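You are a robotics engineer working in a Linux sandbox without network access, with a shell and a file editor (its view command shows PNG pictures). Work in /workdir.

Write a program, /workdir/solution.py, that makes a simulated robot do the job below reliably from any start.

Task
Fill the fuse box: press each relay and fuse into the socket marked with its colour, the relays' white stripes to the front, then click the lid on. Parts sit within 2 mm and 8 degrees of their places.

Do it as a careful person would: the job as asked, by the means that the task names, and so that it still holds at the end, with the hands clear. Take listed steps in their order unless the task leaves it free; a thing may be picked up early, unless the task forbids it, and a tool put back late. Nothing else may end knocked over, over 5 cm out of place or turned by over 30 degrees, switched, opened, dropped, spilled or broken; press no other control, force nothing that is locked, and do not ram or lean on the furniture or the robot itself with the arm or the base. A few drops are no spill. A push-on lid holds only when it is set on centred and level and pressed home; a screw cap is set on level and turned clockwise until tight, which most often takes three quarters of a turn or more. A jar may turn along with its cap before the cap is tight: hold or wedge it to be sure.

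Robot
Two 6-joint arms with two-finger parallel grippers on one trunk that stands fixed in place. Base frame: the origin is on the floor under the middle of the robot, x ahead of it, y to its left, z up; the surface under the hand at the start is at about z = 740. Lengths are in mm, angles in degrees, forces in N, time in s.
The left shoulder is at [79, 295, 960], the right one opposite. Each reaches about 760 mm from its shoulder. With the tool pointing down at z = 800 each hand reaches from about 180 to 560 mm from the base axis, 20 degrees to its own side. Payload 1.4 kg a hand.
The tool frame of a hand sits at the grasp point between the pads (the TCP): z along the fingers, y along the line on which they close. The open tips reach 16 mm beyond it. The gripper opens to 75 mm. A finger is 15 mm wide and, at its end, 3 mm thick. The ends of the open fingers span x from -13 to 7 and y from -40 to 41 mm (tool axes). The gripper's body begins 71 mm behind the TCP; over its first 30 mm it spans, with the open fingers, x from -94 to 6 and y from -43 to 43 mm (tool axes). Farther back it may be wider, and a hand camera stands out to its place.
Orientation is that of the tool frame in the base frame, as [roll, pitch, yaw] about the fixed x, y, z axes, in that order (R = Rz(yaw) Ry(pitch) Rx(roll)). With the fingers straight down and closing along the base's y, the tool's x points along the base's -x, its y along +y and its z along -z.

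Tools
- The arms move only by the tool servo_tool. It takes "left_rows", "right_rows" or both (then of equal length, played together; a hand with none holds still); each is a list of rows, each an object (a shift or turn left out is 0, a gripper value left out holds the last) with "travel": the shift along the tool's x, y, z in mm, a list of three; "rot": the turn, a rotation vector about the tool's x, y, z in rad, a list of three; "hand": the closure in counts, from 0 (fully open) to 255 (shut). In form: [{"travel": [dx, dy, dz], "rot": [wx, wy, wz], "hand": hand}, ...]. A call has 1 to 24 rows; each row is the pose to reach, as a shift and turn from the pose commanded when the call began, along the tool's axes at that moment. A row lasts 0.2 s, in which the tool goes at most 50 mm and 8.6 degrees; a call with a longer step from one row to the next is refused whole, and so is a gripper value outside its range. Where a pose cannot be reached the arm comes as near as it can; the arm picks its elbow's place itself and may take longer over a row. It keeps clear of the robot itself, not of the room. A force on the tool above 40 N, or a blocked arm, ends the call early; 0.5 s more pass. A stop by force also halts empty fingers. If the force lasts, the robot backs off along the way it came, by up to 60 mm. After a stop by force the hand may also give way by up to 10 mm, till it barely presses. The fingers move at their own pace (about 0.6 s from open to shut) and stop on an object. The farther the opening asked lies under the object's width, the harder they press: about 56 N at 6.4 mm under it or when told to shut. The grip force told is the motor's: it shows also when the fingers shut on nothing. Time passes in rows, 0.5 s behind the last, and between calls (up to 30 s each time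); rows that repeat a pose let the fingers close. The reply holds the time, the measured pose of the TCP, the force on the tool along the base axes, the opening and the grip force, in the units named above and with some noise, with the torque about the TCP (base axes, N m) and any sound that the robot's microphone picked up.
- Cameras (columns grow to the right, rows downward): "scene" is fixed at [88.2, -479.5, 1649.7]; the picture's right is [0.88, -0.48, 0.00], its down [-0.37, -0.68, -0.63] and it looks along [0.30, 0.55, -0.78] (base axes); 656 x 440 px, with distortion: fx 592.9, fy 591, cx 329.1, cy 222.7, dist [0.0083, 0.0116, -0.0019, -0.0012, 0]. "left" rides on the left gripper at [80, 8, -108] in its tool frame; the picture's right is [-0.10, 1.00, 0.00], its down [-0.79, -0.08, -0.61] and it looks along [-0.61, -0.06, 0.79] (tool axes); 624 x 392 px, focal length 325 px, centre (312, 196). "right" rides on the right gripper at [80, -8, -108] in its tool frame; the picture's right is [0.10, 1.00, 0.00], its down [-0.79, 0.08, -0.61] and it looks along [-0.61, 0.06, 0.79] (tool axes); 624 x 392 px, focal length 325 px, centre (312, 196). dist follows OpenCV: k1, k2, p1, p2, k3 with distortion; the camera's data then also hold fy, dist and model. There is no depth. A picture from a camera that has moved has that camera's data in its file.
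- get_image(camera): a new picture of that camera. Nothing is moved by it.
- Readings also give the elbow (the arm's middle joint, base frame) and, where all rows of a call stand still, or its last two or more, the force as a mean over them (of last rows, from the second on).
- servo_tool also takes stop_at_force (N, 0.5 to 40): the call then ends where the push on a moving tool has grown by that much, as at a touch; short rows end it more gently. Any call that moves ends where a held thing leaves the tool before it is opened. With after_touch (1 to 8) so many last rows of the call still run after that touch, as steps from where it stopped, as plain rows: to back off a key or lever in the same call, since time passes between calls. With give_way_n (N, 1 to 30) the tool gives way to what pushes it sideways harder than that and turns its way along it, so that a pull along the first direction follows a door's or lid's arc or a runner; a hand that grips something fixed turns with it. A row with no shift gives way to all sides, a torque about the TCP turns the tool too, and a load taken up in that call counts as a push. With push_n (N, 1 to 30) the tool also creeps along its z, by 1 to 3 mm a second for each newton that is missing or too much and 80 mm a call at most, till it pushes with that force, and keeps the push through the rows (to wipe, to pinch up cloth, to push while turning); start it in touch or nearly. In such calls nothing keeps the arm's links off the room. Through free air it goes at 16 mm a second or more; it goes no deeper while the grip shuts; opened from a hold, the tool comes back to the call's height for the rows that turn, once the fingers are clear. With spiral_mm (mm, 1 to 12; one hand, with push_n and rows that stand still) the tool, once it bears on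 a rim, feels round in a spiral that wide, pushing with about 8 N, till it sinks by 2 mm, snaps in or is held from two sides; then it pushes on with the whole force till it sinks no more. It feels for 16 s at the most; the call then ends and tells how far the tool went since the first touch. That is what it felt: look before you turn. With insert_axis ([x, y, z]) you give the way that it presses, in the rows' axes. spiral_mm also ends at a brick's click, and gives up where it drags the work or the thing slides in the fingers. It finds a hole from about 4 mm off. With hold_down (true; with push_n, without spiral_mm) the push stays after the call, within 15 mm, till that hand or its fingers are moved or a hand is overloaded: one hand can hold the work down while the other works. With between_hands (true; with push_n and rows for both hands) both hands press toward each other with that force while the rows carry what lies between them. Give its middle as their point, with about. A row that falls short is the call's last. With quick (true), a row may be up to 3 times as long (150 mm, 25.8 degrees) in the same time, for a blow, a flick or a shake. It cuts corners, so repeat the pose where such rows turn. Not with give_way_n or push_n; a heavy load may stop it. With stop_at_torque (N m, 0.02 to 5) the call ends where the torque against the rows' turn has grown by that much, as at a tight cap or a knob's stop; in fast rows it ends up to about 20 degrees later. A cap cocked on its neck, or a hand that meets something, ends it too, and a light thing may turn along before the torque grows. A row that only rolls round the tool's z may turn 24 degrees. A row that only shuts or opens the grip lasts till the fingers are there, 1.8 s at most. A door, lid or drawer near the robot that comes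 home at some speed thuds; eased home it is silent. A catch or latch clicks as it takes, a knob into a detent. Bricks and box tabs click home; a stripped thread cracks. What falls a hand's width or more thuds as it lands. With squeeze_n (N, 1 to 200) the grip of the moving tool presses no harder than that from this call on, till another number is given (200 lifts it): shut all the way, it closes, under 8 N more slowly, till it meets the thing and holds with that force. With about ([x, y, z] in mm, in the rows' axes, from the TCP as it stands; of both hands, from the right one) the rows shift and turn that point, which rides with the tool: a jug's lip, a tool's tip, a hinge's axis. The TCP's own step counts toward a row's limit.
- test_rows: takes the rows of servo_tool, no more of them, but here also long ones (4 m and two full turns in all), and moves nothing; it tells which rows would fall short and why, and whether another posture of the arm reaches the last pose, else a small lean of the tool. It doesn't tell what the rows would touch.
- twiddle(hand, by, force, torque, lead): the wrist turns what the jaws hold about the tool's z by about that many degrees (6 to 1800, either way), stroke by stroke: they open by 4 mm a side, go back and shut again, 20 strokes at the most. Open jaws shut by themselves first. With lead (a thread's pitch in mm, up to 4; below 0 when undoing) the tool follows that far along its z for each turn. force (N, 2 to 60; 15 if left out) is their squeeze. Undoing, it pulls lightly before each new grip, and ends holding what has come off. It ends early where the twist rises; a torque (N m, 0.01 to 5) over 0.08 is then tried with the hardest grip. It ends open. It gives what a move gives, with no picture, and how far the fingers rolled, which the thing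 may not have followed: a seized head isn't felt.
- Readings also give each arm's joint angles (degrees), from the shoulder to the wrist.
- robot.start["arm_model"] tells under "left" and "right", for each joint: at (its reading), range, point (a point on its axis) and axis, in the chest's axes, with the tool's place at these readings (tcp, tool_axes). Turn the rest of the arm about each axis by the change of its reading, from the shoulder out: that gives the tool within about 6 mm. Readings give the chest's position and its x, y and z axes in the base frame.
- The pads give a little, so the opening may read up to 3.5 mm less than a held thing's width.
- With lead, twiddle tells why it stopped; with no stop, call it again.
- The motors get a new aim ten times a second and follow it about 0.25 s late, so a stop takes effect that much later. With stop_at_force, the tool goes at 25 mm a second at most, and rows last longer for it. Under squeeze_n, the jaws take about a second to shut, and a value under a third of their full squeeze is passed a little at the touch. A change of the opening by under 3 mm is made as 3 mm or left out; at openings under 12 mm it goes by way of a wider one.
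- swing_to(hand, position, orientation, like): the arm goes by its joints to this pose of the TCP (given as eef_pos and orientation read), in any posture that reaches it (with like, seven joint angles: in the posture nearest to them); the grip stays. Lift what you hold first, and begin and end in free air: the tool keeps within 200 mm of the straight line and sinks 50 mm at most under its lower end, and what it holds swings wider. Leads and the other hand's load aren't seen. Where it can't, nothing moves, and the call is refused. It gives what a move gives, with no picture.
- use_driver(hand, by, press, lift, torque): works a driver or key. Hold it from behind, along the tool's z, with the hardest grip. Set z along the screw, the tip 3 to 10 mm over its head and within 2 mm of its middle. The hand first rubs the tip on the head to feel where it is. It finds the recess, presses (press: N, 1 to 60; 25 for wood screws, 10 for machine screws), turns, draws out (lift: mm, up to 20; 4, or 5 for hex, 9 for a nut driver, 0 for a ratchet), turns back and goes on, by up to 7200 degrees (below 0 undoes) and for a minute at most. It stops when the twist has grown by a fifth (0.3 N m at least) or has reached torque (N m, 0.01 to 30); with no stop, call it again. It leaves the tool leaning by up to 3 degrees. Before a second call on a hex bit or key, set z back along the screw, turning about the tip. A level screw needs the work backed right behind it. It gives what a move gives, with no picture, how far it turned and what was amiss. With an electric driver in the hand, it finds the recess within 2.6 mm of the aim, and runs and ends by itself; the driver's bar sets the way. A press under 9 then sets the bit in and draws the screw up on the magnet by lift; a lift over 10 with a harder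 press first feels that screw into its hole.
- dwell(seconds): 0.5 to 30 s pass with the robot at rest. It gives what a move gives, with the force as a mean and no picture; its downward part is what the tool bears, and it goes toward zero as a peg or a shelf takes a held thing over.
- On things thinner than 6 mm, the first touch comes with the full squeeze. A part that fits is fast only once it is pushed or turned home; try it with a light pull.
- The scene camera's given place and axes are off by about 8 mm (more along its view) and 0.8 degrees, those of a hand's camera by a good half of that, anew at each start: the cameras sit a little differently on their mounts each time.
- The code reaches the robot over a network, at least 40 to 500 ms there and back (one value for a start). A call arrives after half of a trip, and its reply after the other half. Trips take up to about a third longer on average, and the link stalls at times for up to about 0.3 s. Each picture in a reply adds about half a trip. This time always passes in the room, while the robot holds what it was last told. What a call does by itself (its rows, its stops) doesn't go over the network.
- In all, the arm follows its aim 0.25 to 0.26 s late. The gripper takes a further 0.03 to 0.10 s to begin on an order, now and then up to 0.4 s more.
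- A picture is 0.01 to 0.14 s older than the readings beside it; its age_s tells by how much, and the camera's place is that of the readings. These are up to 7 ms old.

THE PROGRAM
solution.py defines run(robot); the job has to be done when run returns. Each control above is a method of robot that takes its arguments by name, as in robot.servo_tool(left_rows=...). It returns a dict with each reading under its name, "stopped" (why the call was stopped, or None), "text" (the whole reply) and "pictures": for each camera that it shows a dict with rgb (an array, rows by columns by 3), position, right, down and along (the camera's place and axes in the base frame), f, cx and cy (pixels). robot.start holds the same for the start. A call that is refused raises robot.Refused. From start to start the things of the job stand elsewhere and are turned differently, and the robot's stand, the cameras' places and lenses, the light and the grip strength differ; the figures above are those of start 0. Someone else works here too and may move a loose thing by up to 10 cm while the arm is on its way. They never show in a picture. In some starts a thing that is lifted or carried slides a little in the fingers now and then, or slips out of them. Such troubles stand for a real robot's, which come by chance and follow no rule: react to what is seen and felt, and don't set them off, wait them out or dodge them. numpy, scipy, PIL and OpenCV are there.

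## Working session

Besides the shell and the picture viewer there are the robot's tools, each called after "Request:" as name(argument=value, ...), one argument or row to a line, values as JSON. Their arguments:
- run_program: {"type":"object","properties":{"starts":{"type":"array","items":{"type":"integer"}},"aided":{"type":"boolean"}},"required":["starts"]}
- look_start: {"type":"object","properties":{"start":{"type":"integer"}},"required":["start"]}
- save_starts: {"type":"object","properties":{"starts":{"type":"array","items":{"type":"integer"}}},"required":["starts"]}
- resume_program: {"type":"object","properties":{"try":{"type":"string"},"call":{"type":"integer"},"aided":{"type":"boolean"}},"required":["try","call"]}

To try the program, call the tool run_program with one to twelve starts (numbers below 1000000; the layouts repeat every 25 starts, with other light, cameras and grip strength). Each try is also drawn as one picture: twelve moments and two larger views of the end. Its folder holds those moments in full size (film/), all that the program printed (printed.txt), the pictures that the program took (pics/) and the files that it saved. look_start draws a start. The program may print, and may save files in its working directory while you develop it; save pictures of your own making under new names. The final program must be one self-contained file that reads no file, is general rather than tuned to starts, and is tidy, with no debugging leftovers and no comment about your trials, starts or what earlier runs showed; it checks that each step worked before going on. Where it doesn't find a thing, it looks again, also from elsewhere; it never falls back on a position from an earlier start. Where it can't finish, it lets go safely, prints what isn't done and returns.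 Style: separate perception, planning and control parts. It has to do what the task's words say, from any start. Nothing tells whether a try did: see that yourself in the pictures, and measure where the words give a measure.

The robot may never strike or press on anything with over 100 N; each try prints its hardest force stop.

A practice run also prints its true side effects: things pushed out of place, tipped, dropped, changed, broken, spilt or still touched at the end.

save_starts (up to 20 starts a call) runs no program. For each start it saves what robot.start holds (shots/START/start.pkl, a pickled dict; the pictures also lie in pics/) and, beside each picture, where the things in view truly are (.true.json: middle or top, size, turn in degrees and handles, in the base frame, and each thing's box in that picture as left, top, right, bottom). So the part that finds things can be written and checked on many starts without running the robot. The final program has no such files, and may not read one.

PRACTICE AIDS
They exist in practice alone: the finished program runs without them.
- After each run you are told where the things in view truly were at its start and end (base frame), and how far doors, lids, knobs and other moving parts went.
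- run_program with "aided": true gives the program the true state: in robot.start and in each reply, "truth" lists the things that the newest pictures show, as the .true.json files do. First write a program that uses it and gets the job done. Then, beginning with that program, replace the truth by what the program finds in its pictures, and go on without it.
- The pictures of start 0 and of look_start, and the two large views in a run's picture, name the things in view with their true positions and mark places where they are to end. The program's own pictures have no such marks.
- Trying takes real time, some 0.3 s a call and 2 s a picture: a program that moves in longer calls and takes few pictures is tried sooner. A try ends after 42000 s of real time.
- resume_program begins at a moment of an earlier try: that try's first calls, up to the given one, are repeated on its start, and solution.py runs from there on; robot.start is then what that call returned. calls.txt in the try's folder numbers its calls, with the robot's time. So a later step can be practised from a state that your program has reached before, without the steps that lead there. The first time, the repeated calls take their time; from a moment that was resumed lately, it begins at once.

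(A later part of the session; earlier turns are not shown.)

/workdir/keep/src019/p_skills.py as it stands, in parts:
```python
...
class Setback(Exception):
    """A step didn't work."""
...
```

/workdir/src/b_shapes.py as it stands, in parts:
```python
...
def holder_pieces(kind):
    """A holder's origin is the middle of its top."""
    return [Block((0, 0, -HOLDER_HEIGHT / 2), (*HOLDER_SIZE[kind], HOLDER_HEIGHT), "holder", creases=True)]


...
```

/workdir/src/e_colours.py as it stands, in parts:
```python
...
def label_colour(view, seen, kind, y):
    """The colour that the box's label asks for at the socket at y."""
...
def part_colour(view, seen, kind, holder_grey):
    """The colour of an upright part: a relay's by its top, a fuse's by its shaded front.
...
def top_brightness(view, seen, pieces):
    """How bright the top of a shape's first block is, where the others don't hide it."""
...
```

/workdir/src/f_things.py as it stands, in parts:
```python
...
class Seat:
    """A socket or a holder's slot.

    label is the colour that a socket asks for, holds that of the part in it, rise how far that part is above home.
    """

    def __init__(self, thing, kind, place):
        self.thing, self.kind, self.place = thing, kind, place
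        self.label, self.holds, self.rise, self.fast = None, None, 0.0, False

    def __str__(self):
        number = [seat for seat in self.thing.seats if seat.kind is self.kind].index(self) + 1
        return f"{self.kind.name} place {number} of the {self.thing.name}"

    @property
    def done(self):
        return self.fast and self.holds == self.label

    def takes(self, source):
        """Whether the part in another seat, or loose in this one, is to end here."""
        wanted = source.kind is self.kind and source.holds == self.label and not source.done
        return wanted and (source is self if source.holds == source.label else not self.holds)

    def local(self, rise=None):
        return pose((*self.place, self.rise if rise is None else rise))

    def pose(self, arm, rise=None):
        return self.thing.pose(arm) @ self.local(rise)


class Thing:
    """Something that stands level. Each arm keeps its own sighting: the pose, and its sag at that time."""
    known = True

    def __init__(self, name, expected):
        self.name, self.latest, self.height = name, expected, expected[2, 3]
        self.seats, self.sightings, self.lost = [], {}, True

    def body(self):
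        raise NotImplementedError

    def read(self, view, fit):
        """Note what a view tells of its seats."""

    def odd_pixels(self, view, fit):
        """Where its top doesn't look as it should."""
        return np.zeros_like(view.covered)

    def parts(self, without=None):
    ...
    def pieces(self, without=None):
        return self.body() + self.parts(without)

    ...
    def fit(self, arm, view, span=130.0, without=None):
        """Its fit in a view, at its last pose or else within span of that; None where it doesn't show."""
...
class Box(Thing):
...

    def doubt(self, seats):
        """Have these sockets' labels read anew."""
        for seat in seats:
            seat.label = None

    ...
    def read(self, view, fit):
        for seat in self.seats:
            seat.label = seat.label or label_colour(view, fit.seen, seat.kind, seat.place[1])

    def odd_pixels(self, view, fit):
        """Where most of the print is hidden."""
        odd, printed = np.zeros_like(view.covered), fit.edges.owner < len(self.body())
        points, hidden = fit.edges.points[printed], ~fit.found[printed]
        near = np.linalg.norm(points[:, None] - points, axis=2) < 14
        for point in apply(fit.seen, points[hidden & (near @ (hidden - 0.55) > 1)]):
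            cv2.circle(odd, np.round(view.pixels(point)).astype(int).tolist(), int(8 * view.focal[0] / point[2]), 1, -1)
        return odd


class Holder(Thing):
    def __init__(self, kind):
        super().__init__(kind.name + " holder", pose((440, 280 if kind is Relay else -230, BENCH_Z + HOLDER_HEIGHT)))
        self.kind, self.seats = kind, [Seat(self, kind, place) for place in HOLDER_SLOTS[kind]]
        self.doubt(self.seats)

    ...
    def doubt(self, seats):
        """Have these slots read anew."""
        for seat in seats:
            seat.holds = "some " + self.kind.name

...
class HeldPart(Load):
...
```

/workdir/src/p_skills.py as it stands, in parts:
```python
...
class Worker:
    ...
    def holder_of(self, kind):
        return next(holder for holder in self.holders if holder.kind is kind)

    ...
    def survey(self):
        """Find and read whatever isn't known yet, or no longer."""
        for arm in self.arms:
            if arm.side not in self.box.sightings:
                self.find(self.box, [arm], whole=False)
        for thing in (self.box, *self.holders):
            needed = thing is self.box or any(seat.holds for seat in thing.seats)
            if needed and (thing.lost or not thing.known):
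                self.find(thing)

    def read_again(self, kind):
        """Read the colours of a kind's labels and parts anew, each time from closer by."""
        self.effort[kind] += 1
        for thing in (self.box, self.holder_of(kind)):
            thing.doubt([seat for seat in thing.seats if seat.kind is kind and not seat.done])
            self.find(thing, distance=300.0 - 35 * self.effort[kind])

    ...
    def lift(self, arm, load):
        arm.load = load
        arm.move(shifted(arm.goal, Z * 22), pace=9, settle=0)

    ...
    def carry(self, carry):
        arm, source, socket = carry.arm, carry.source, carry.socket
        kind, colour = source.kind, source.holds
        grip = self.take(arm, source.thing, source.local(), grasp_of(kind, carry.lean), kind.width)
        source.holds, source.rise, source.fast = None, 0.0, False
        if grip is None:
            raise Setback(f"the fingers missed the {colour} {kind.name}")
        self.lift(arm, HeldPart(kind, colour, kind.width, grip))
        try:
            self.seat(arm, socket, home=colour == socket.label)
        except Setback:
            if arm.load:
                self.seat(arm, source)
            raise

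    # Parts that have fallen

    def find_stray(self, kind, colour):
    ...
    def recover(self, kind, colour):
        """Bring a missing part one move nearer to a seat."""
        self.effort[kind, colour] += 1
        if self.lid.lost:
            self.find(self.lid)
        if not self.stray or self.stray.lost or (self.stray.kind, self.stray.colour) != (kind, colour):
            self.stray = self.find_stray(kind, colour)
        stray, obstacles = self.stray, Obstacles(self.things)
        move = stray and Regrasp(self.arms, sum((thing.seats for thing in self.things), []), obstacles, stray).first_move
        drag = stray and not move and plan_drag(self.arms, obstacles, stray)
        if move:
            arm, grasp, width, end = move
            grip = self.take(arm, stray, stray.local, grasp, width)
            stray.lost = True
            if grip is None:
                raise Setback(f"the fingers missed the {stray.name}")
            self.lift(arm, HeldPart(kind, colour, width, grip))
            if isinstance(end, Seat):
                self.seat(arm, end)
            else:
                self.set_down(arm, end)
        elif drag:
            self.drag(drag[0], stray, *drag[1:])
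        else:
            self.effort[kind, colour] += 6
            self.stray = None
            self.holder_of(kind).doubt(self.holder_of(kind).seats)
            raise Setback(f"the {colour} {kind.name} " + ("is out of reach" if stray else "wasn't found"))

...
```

```bash
cd /workdir; python - <<'EOF'
def sub(path, old, new, count=1):
    s=open(path).read()
    assert s.count(old)>=1, (path, old)
    open(path,'w').write(s.replace(old,new,count))
f='src/f_things.py'
sub(f,'''    label is the colour that a socket asks for, holds that of the part in it, rise how far that part is above home.
''','''    label is the colour that a socket asks for, holds that of the part in it, rise how far that part is above home.
    An unread socket's label, or an unread slot's part, has yet to be looked at.
''')
sub(f,'''        self.label, self.holds, self.rise, self.fast = None, None, 0.0, False
''','''        self.label, self.holds, self.rise, self.fast, self.unread = None, None, 0.0, False, True
''')
sub(f,'''    known = True

''','''
''')
sub(f,'''    def read(self, view, fit):
        """Note what a view tells of its seats."""
''','''    @property
    def known(self):
        return not any(seat.unread for seat in self.seats)

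    def read(self, view, fit):
        """Note what a view tells of its unread seats."""
''')
s=open(f).read()
a=s.index('    def doubt(self, seats):\n        """Have these sockets'); b=s.index('    def odd_pixels(self, view, fit):\n        """Where most')
s=s[:a]+'''    def read(self, view, fit):
        for seat in self.seats:
            label = seat.unread and label_colour(view, fit.seen, seat.kind, seat.place[1])
            if label:
                seat.label, seat.unread = label, False

'''+s[b:]
a=s.index('        self.doubt(self.seats)'); b=s.index('    def odd_pixels(self, view, fit):\n        """Where it is much')
s=s[:a]+'''        for seat in self.seats:
            seat.holds = "some " + kind.name

    def body(self):
        return holder_pieces(self.kind)

    def read(self, view, fit):
        grey = top_brightness(view, fit.seen, self.pieces())
        for seat in self.seats:
            colour = part_colour(view, fit.seen @ seat.local(0), self.kind, grey) if grey and seat.unread else None
            if colour is not None:
                seat.holds, seat.rise, seat.unread = colour or None, 0.0, False

'''+s[b:]
open(f,'w').write(s)
f='src/p_skills.py'
sub(f,'''            thing.doubt([seat for seat in thing.seats if seat.kind is kind and not seat.done])
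''','''            for seat in thing.seats:
                seat.unread = seat.kind is kind and not seat.done
''')
sub(f,'''            self.holder_of(kind).doubt(self.holder_of(kind).seats)
''','''            for seat in self.holder_of(kind).seats:
                seat.unread = True
''')
sub(f,'''            needed = thing is self.box or any(seat.holds for seat in thing.seats)
            if needed and (thing.lost or not thing.known):
''','''            needed = thing is self.box or any(seat.holds for seat in thing.seats)
            if not thing.known or (thing.lost and needed):
''')
sub(f,'''        if grip is None:
            raise Setback(f"the fingers missed the {colour} {kind.name}")
        self.lift(arm, HeldPart(kind, colour, kind.width, grip))
        try:
            self.seat(arm, socket, home=colour == socket.label)
        except Setback:
            if arm.load:
                self.seat(arm, source)
            raise
''','''        try:
            if grip is None:
                raise Setback(f"the fingers missed the {colour} {kind.name}")
            self.lift(arm, HeldPart(kind, colour, kind.width, grip))
            self.seat(arm, socket, home=colour == socket.label)
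        except Setback:
            if arm.load:
                self.seat(arm, source)
            elif source.thing is not self.box:
                source.unread = True  # The part may still be in its slot, or have fallen back in.
            raise
''')
EOF
sed -n 1,40p dev/t58.py; cat dev/t57.py | head -30
```

```text
exec(open('/workdir/dev/t55.py').read())
cases=pickle.load(open('/workdir/dev/cases.pkl','rb'))
res=sorted(pickle.load(open('/workdir/dev/fits0.pkl','rb'))+pickle.load(open('/workdir/dev/fits1.pkl','rb')),key=lambda r:r[0])
def draw(v,pieces,seen,centre,r,size=130):
    im=cv2.resize(cv2.getRectSubPix(np.clip(v.rgb,0,255).astype(np.uint8)[:,:,::-1].copy(),(2*r,2*r),tuple(centre)),(size,size),interpolation=cv2.INTER_CUBIC)
    E=EdgePoints(v,pieces,seen); px=(v.pixels(apply(seen,E.points))-centre+r)*size/2/r-.5
    for p,ow in zip(px,E.owner): cv2.circle(im,tuple(np.round(p*16).astype(int).tolist()),12,(0,0,255) if pieces[ow].colour=='pin' else (255,255,0),-1,cv2.LINE_AA,4)
    return im
if sys.argv[0].endswith('t58.py'):
  ims=[]
  for i,fs in res:
    o,sp,t=cases[i]; v,a,ths,kind,colour=setup(o)
    seen,turn,c,s,strain=fs[0]; q=apply(inverse(a.camera),t['centre'])
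    im=draw(v,placed(whole_part(kind,colour),resting(kind,turn)),seen,v.pixels(q),int(34*325/q[2]))
    cv2.putText(im,f"{i} {s:.2f}",(2,12),0,.42,(0,255,255),1); ims.append(im)
  montage(ims,13)
exec(open('/workdir/dev/t55.py').read())
cases=pickle.load(open('/workdir/dev/cases.pkl','rb')); res=[]
part=int(sys.argv[1])
for i,(o,sp,t) in enumerate(cases):
    if i%2!=part: continue
    v,a,ths,kind,colour=setup(o); t0=time.time()
    fits=identify(v,a.camera,kind,colour,sp)
    fits.sort(key=lambda f:-f[0].count*f[0].support**2)
    res.append((i,[(f.seen,turn,f.count,f.support,f.strain) for f,turn,_ in fits[:40]]))
print(time.time()-t0)
pickle.dump(res,open(f'/workdir/dev/fits{part}.pkl','wb'))
```

```bash
cd /workdir; ls -la . src dev keep; wc -l src/*.py; cat dev/mk.sh
```

```text
.:
total 140
drwxr-xr-x 11 agent agent  4096 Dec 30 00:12 .
drwxr-xr-x 22 root  root   4096 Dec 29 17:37 ..
drwxr-xr-x  2 agent agent  4096 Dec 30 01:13 __pycache__
drwxr-xr-x  2 agent agent  4096 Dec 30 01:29 dev
drwxr-xr-x  6 agent agent  4096 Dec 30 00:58 keep
drwxr-xr-x  2 agent agent  4096 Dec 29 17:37 pics
drwxr-xr-x 89 agent agent  4096 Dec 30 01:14 runs
drwxr-xr-x 34 agent agent  4096 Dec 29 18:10 shots
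-rw-r--r--  1 agent agent 92716 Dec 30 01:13 solution.py
drwxr-xr-x  2 agent agent  4096 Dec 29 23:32 src
drwxr-xr-x  3 agent agent  4096 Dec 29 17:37 start0
drwxr-xr-x  2 agent agent  4096 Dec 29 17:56 view

dev:
total 545416
drwxr-xr-x  2 agent agent      4096 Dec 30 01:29 .
drwxr-xr-x 11 agent agent      4096 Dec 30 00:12 ..
-rw-r--r--  1 agent agent      1601 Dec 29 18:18 bundle.py
-rw-r--r--  1 agent agent  64147658 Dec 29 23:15 cases.pkl
-rw-r--r--  1 agent agent      4542 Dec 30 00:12 dbg.py
-rw-r--r--  1 agent agent      1658 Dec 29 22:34 dig.py
-rw-r--r--  1 agent agent       786 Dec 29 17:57 e1.py
-rw-r--r--  1 agent agent      1203 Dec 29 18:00 e2.py
-rw-r--r--  1 agent agent       872 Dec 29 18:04 e3.py
-rw-r--r--  1 agent agent       869 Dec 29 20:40 ent.py
-rw-r--r--  1 agent agent       991 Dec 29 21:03 ent2.py
-rw-r--r--  1 agent agent    325045 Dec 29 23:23 fits0.pkl
-rw-r--r--  1 agent agent    321868 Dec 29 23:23 fits1.pkl
-rw-r--r--  1 agent agent      2151 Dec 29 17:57 head.py
-rw-r--r--  1 agent agent      1530 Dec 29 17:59 kin.py
-rw-r--r--  1 agent agent     19027 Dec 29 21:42 layouts.pkl
-rw-r--r--  1 agent agent      2657 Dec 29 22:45 lib.py
-rw-r--r--  1 agent agent 240352994 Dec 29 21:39 lying.pkl
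-rw-r--r--  1 agent agent     69848 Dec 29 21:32 map.pkl
-rwxr-xr-x  1 agent agent        97 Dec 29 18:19 mk.sh
-rw-r--r--  1 agent agent       523 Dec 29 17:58 mm.py
-rw-r--r--  1 agent agent       553 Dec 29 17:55 mont.py
-rw-r--r--  1 agent agent       765 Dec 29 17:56 mont2.py
-rw-r--r--  1 agent agent 123802487 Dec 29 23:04 strays.pkl
-rw-r--r--  1 agent agent  46429113 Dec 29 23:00 strays21.pkl
-rw-r--r--  1 agent agent  82579334 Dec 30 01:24 strays27.pkl
-rw-r--r--  1 agent agent      1164 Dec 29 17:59 t1.py
-rw-r--r--  1 agent agent      3258 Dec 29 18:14 t10.py
-rw-r--r--  1 agent agent       432 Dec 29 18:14 t11.py
-rw-r--r--  1 agent agent       877 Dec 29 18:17 t12.py
-rw-r--r--  1 agent agent       839 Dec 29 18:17 t13.py
-rw-r--r--  1 agent agent      1397 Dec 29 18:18 t14.py
-rw-r--r--  1 agent agent       811 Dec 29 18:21 t15.py
-rw-r--r--  1 agent agent       384 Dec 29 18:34 t16.py
-rw-r--r--  1 agent agent       751 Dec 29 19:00 t17.py
-rw-r--r--  1 agent agent      1141 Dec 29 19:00 t18.py
-rw-r--r--  1 agent agent      2211 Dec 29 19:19 t19.py
-rw-r--r--  1 agent agent       843 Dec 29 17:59 t2.py
-rw-r--r--  1 agent agent       841 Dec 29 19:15 t20.py
-rw-r--r--  1 agent agent      1709 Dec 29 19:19 t21.py
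-rw-r--r--  1 agent agent       632 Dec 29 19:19 t22.py
-rw-r--r--  1 agent agent      1643 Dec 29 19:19 t23.py
-rw-r--r--  1 agent agent       318 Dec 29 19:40 t24.py
-rw-r--r--  1 agent agent       816 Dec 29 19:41 t25.py
-rw-r--r--  1 agent agent       833 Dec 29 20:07 t26.py
-rw-r--r--  1 agent agent       460 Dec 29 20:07 t27.py
-rw-r--r--  1 agent agent       910 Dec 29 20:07 t28.py
-rw-r--r--  1 agent agent      1362 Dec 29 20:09 t29.py
-rw-r--r--  1 agent agent      1038 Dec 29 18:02 t3.py
-rw-r--r--  1 agent agent       986 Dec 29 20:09 t30.py
-rw-r--r--  1 agent agent      1132 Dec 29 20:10 t31.py
-rw-r--r--  1 agent agent      1046 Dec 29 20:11 t32.py
-rw-r--r--  1 agent agent      1149 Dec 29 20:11 t33.py
-rw-r--r--  1 agent agent       690 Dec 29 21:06 t34.py
-rw-r--r--  1 agent agent      1547 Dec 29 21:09 t35.py
-rw-r--r--  1 agent agent       479 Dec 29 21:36 t36.py
-rw-r--r--  1 agent agent       841 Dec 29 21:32 t37.py
-rw-r--r--  1 agent agent       445 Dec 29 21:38 t38.py
-rw-r--r--  1 agent agent       637 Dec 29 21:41 t39.py
-rw-r--r--  1 agent agent      3182 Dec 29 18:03 t4.py
-rw-r--r--  1 agent agent       612 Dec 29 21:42 t40.py
-rw-r--r--  1 agent agent      1290 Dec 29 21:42 t41.py
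-rw-r--r--  1 agent agent       519 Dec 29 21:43 t42.py
-rw-r--r--  1 agent agent       333 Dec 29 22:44 t43.py
-rw-r--r--  1 agent agent      1590 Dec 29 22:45 t44.py
-rw-r--r--  1 agent agent      1015 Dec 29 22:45 t45.py
-rw-r--r--  1 agent agent      2755 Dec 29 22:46 t46.py
-rw-r--r--  1 agent agent       889 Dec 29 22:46 t47.py
-rw-r--r--  1 agent agent      1515 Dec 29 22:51 t48.py
-rw-r--r--  1 agent agent       486 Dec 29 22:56 t49.py
-rw-r--r--  1 agent agent      2275 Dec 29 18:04 t5.py
-rw-r--r--  1 agent agent       891 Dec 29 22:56 t50.py
-rw-r--r--  1 agent agent      1151 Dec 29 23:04 t51.py
-rw-r--r--  1 agent agent       559 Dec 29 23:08 t52.py
-rw-r--r--  1 agent agent       820 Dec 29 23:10 t53.py
-rw-r--r--  1 agent agent      1127 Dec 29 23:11 t54.py
-rw-r--r--  1 agent agent      1943 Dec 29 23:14 t55.py
-rw-r--r--  1 agent agent       908 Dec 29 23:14 t56.py
-rw-r--r--  1 agent agent       509 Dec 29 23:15 t57.py
-rw-r--r--  1 agent agent      1076 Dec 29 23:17 t58.py
-rw-r--r--  1 agent agent      1048 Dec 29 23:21 t59.py
-rw-r--r--  1 agent agent      1367 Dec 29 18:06 t6.py
-rw-r--r--  1 agent agent      1815 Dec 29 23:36 t60.py
-rw-r--r--  1 agent agent       820 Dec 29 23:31 t61.py
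-rw-r--r--  1 agent agent       598 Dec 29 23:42 t62.py
-rw-r--r--  1 agent agent       808 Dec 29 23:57 t63.py
-rw-r--r--  1 agent agent      1260 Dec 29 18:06 t7.py
-rw-r--r--  1 agent agent       386 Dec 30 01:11 t70.py
-rw-r--r--  1 agent agent       351 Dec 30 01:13 t71.py
-rw-r--r--  1 agent agent      1570 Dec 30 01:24 t72.py
-rw-r--r--  1 agent agent      1257 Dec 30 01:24 t73.py
-rw-r--r--  1 agent agent       910 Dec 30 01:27 t74.py
-rw-r--r--  1 agent agent       900 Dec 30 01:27 t75.py
-rw-r--r--  1 agent agent       966 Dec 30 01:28 t76.py
-rw-r--r--  1 agent agent       722 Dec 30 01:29 t77.py
-rw-r--r--  1 agent agent       655 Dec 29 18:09 t8.py
-rw-r--r--  1 agent agent      2034 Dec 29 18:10 t9.py
-rw-r--r--  1 agent agent       447 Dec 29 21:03 var.py
-rw-r--r--  1 agent agent      1115 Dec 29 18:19 x0.py
-rw-r--r--  1 agent agent      5048 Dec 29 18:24 x1.py
-rw-r--r--  1 agent agent      2106 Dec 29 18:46 x1h.py
-rw-r--r--  1 agent agent      1611 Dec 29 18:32 x2.py
-rw-r--r--  1 agent agent      3545 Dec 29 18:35 x3.py
-rw-r--r--  1 agent agent      2656 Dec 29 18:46 x4.py
-rw-r--r--  1 agent agent       526 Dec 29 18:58 x5.py
-rw-r--r--  1 agent agent      1711 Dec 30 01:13 z_data.py
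-rw-r--r--  1 agent agent      2205 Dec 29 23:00 z_drop.py
-rw-r--r--  1 agent agent      1183 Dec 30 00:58 z_drop2.py
-rw-r--r--  1 agent agent      1891 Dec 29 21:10 z_ent.py
-rw-r--r--  1 agent agent      2764 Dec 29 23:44 z_flip.py
-rw-r--r--  1 agent agent       181 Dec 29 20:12 z_push.py
-rw-r--r--  1 agent agent      1475 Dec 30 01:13 z_slip.py
-rw-r--r--  1 agent agent       284 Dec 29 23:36 z_stray.py
-rw-r--r--  1 agent agent        91 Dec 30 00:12 z_swept.py

keep:
total 24
drwxr-xr-x  6 agent agent 4096 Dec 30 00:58 .
drwxr-xr-x 11 agent agent 4096 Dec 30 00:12 ..
drwxr-xr-x  2 agent agent 4096 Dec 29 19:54 src015
drwxr-xr-x  2 agent agent 4096 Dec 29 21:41 src019
drwxr-xr-x  2 agent agent 4096 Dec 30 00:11 src024
drwxr-xr-x  2 agent agent 4096 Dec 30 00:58 src025

src:
total 116
drwxr-xr-x  2 agent agent  4096 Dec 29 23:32 .
drwxr-xr-x 11 agent agent  4096 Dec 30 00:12 ..
-rw-r--r--  1 agent agent  2323 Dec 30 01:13 a_geometry.py
-rw-r--r--  1 agent agent  7925 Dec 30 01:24 b_shapes.py
-rw-r--r--  1 agent agent 15172 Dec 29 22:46 c_vision.py
-rw-r--r--  1 agent agent  2217 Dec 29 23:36 d_camera.py
-rw-r--r--  1 agent agent  3860 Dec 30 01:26 e_colours.py
-rw-r--r--  1 agent agent  9311 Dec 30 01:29 f_things.py
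-rw-r--r--  1 agent agent  6012 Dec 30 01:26 g_strays.py
-rw-r--r--  1 agent agent  5389 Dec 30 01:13 k_plan.py
-rw-r--r--  1 agent agent  6793 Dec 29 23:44 l_regrasp.py
-rw-r--r--  1 agent agent  8856 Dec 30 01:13 m_arm.py
-rw-r--r--  1 agent agent 18707 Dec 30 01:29 p_skills.py
-rw-r--r--  1 agent agent   815 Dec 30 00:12 y_run.py
   79 src/a_geometry.py
  176 src/b_shapes.py
  273 src/c_vision.py
   50 src/d_camera.py
   86 src/e_colours.py
  218 src/f_things.py
  111 src/g_strays.py
  118 src/k_plan.py
  126 src/l_regrasp.py
  194 src/m_arm.py
  387 src/p_skills.py
   25 src/y_run.py
 1843 total
#!/bin/bash
cd /workdir; cat src/[a-y]_*.py "$@" > solution.py; python -m py_compile solution.py
```

```bash
cd /workdir; cat src/a_*.py src/b_*.py
```

```text
"""Fill a fuse box with relays and fuses, then click its lid on."""
import copy
from collections import Counter, namedtuple
from itertools import product

import cv2
import numpy as np
from scipy.ndimage import maximum_filter
from scipy.spatial.transform import Rotation

# ======================================================================================
# Geometry. Lengths are in mm, angles in degrees; a pose is a 4x4 matrix.
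# A thing's own frame has x to its rear, y to its left and z up.
# ======================================================================================

X, Y, Z = np.eye(3)
POINTING_DOWN = np.diag([-1.0, 1.0, -1.0])


def pose(place=(0, 0, 0), turn=np.eye(3)):
    matrix = np.eye(4)
    matrix[:3, :3], matrix[:3, 3] = turn, place
    return matrix


def turn_about(vector):
    return Rotation.from_rotvec(vector, degrees=True).as_matrix()


def turn_vector(matrix):
    return Rotation.from_matrix(matrix[:3, :3]).as_rotvec(degrees=True)


def inverse(matrix):
    back = matrix[:3, :3].T
    return pose(-back @ matrix[:3, 3], back)


def apply(matrix, points):
    return np.asarray(points, float) @ matrix[:3, :3].T + matrix[:3, 3]


def shifted(matrix, shift):
    """The same pose, moved along the base axes."""
    return pose(shift) @ matrix


def raised(matrix, z):
    """The same pose, lifted to a height if it is below that."""
    return shifted(matrix, Z * max(z - matrix[2, 3], 0))


def level_pose(place, yaw):
    return pose(place, turn_about(Z * yaw))


def yaw_of(matrix):
    return np.degrees(np.arctan2(matrix[1, 0] - matrix[0, 1], matrix[0, 0] + matrix[1, 1]))


def difference(first, second):
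    """Shift and turn vector, along the base axes, that lead from one pose to another."""
    return second[:3, 3] - first[:3, 3], turn_vector(second[:3, :3] @ first[:3, :3].T)


def unit(vectors):
    return vectors / (np.linalg.norm(vectors, axis=-1, keepdims=True) + 1e-9)


def hand_pose(place, yaw, lean):
    """The tool with its fingers down, leaning forward by lean, and its camera toward the front."""
    return pose(place, turn_about(Z * yaw) @ turn_about(-Y * lean) @ POINTING_DOWN)


def between(first, second, share):
    shift, turn = difference(first, second)
    return pose(first[:3, 3] + share * shift, turn_about(share * turn) @ first[:3, :3])


# ======================================================================================
# Perception: what the things look like
# ======================================================================================

BENCH_Z = 740.0
PAINT = {
    "orange": (240, 115, 35), "yellow": (235, 200, 30), "green": (35, 175, 75),
    "red": (215, 30, 35), "blue": (35, 105, 220), "purple": (115, 55, 175),
    "grey": (150, 150, 150), "black": (45, 45, 45), "white": (230, 230, 230),
    "wood": (160, 134, 96), "holder": (108, 108, 108), "box": (58, 58, 58),
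    "socket": (112, 112, 116), "handle": (60, 60, 64), "print": (170, 170, 170),
    "some fuse": (220, 110, 35), "some relay": (110, 105, 115), "clear": (146, 128, 104), "pin": (160, 160, 160),
}
BRIGHTER = np.ones(3) / np.sqrt(3)
ANY_CONTRAST = np.zeros(3)
CORNER_SIGNS = np.array([(a, b, c) for a in (-1, 1) for b in (-1, 1) for c in (-1, 1)])


def contrast_of(colour):
    """The direction in colour space in which a paint stands out from dull surroundings."""
    chroma = np.array(PAINT[colour], float) - np.mean(PAINT[colour])
    if colour == "clear":
        return unit(np.array([-1.0, 0.0, 1.0]))
    if colour.startswith("some") or np.linalg.norm(chroma) < 50:
        return ANY_CONTRAST
    return unit(chroma)


class Block:
    """A box with rounded edges, set in its shape's frame by a pose.

    creases: edges between two seen faces show too. joined: the top (1) or bottom (-1) edges don't show.
    """

    def __init__(self, place, size, colour, radius=0.0, creases=False, joined=0, weight=1.0):
        self.pose = pose(place)
        self.half = np.array(size, float) / 2
        self.colour, self.radius, self.creases, self.joined, self.weight = colour, radius, creases, joined, weight

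    def corners(self, margin=0.0):
        return apply(self.pose, CORNER_SIGNS * (self.half + margin))

    def faces(self, eye):
        """Outline and paint of each face that is turned to the eye."""
        local = apply(inverse(self.pose), eye)
        for axis in range(3):
            if abs(local[axis]) > self.half[axis]:
                side = CORNER_SIGNS[:, axis] == np.sign(local[axis])
                shade = 0.65 + 0.35 * abs(self.pose[2, axis])
                yield self.corners()[side][[0, 1, 3, 2]], np.array(PAINT[self.colour]) * shade

    def lines(self, eye):
        """The edges seen from the eye: ends, outward direction, radius, contrast, weight."""
        local, core = apply(inverse(self.pose), eye), self.half - self.radius
        for along in range(3):
            a, b = (along + 1) % 3, (along + 2) % 3
            for signs in ((-1, -1), (-1, 1), (1, -1), (1, 1)):
                seen = [s * local[k] > self.half[k] for s, k in zip(signs, (a, b))]
                out = np.zeros(3)
                out[[a, b]] = signs
                if not any(seen) or (all(seen) and not self.creases) or out[2] * self.joined > 0:
                    continue
                reach = np.eye(3)[along] * core[along]
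                ends = apply(self.pose, [out * core - reach, out * core + reach])
                contrast = ANY_CONTRAST if all(seen) else contrast_of(self.colour)
                yield ends, self.pose[:3, :3] @ out, self.radius, contrast, self.weight

    def hides(self, eye, points, margin):
        """Which points lie behind this block, grown by the margin."""
        back = inverse(self.pose)
        start = apply(back, eye)
        ray = apply(back, points) - start + 1e-9
        low, high = (-self.half - margin - start) / ray, (self.half + margin - start) / ray
        enter, leave = np.minimum(low, high).max(1), np.maximum(low, high).min(1)
        return (enter < leave) & (leave > 0) & (enter < 1 - (2 * margin + 2) / np.linalg.norm(ray, axis=1))


class Mark:
    """A printed rectangle on a face; sides names its clean edges: front, rear, left, right."""

    def __init__(self, place, size, colour, sides="frlr", weight=1.0):
        self.pose = pose(place)
        self.half = np.array([size[0], size[1], 0.0]) / 2
        self.colour, self.sides, self.weight = colour, sides, weight

    def faces(self, eye):
        if apply(inverse(self.pose), eye)[2] > 0:
            yield apply(self.pose, CORNER_SIGNS[[0, 2, 6, 4]] * self.half), np.array(PAINT[self.colour])

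    def lines(self, eye):
        if unit(apply(inverse(self.pose), eye))[2] < 0.1:
            return
        for flag, out, along in zip(self.sides, (-X, X, Y, -Y), (Y, Y, X, X)):
            if flag != "-":
                ends = apply(self.pose, [(out - along) * self.half, (out + along) * self.half])
                yield ends, self.pose[:3, :3] @ out, 0.0, BRIGHTER, self.weight


def placed(pieces, where):
    """Fresh pieces of a part, moved to their place in a larger shape."""
    for piece in pieces:
        piece.pose = where @ piece.pose
    return pieces


class Relay:
    """A part's origin is the middle of its body's underside; its pins reach below that."""
    name, colours = "relay", ("black", "grey", "purple")
    length, width, height, pins = 28.0, 28.0, 26.0, 12.0
    blades = [(-8, 0, 6.3, 0.8), (0, 8.4, 6.3, 0.8), (0, -8.4, 6.3, 0.8), (8.5, 0, 0.8, 6.3)]

    @staticmethod
    def pieces(colour, close=False):
        return [Block((0, 0, 13), (27.8, 27.8, 26), colour, radius=1.5),
                Mark((-9.7, 0, 26), (5.35, 22.4), "white"),
                Mark((5, 0, 26), (12, 17), "print" if colour == "grey" else "socket", sides="----")]


class Fuse:
    name, colours = "fuse", ("yellow", "green", "orange", "red", "blue")
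    length, width, height, pins = 30.0, 9.0, 22.0, 12.0
    blades = [(-8, 0, 8, 0.8), (8, 0, 8, 0.8)]

    @staticmethod
    def pieces(colour, close=False):
        return [Block((0, 0, 9.25), (28.4, 8.1, 18.5), colour, radius=0.5, joined=1),
                Block((0, 0, 20.1), (29.9, 9.2, 3.2), "some fuse", radius=0.5, creases=close, joined=0 if close else -1)]


def whole_part(kind, colour):
    """A part with its pins, which show only while it is in no seat."""
    pieces = kind.pieces(colour)
    if kind is Fuse:
        pieces[1].colour = colour
    return pieces + [Block((x, y, -kind.pins / 2), (*size, kind.pins), "pin", joined=1, weight=0.5) for x, y, *size in kind.blades]


HOLDER_HEIGHT = 20.0
HOLDER_SIZE = {Relay: (104, 160), Fuse: (106, 170)}
HOLDER_SLOTS = {Relay: [(-29, 58), (-29, 0), (-29, -58), (29, 29), (29, -29)],
                Fuse: [(x, y) for x in (-29, 29) for y in (69, 23, -23, -69)]}
BOX_HEIGHT = 36.0
SOCKETS = {Relay: [(31.5, 100.0 - 50 * i) for i in range(5)],
           Fuse: [(-22.55, 30.48 * (3.5 - i)) for i in range(8)]}
LABEL_X = {Relay: 4.4, Fuse: -44.7}


def holder_pieces(kind):
    """A holder's origin is the middle of its top."""
    return [Block((0, 0, -HOLDER_HEIGHT / 2), (*HOLDER_SIZE[kind], HOLDER_HEIGHT), "holder", creases=True)]


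def box_pieces():
    """The box's origin is the middle of its printed top."""
    pieces = [Block((-1, 0, -BOX_HEIGHT / 2), (116, 254, BOX_HEIGHT), "box", weight=0),
              Block((-1, 0, 2 - BOX_HEIGHT), (30, 306, 4), "box", weight=0)]
    for x, y in SOCKETS[Fuse]:
        pieces += [Mark((x, y, 0), (31.3, 11.5), "socket", sides="-rlr"),
                   Mark((LABEL_X[Fuse], y, 0), (10.4, 24.5), "some fuse")]
    for x, y in SOCKETS[Relay]:
        pieces += [Mark((x, y, 0), (30.6, 30.6), "socket", sides="-rlr"),
                   Mark((14.1, y, 0), (4.2, 22.5), "white"),
                   Mark((LABEL_X[Relay], y, 0), (10.9, 40.6), "print", sides="f-lr", weight=0.5)]
    return pieces


LID_HEIGHT = 45.0
LID_HOME = pose((-1, 0, 35.8))
HANDLE = np.array([15.5, 66.0, 21.7])


def lid_pieces():
    """The lid's origin is the middle of its clear top, under the handle."""
    return [Block((0, 0, -LID_HEIGHT / 2), (125.3, 266, LID_HEIGHT), "clear", radius=2.0, weight=0.5),
            Block((0, 0, HANDLE[2] / 2), HANDLE, "handle", radius=2.0)]
```

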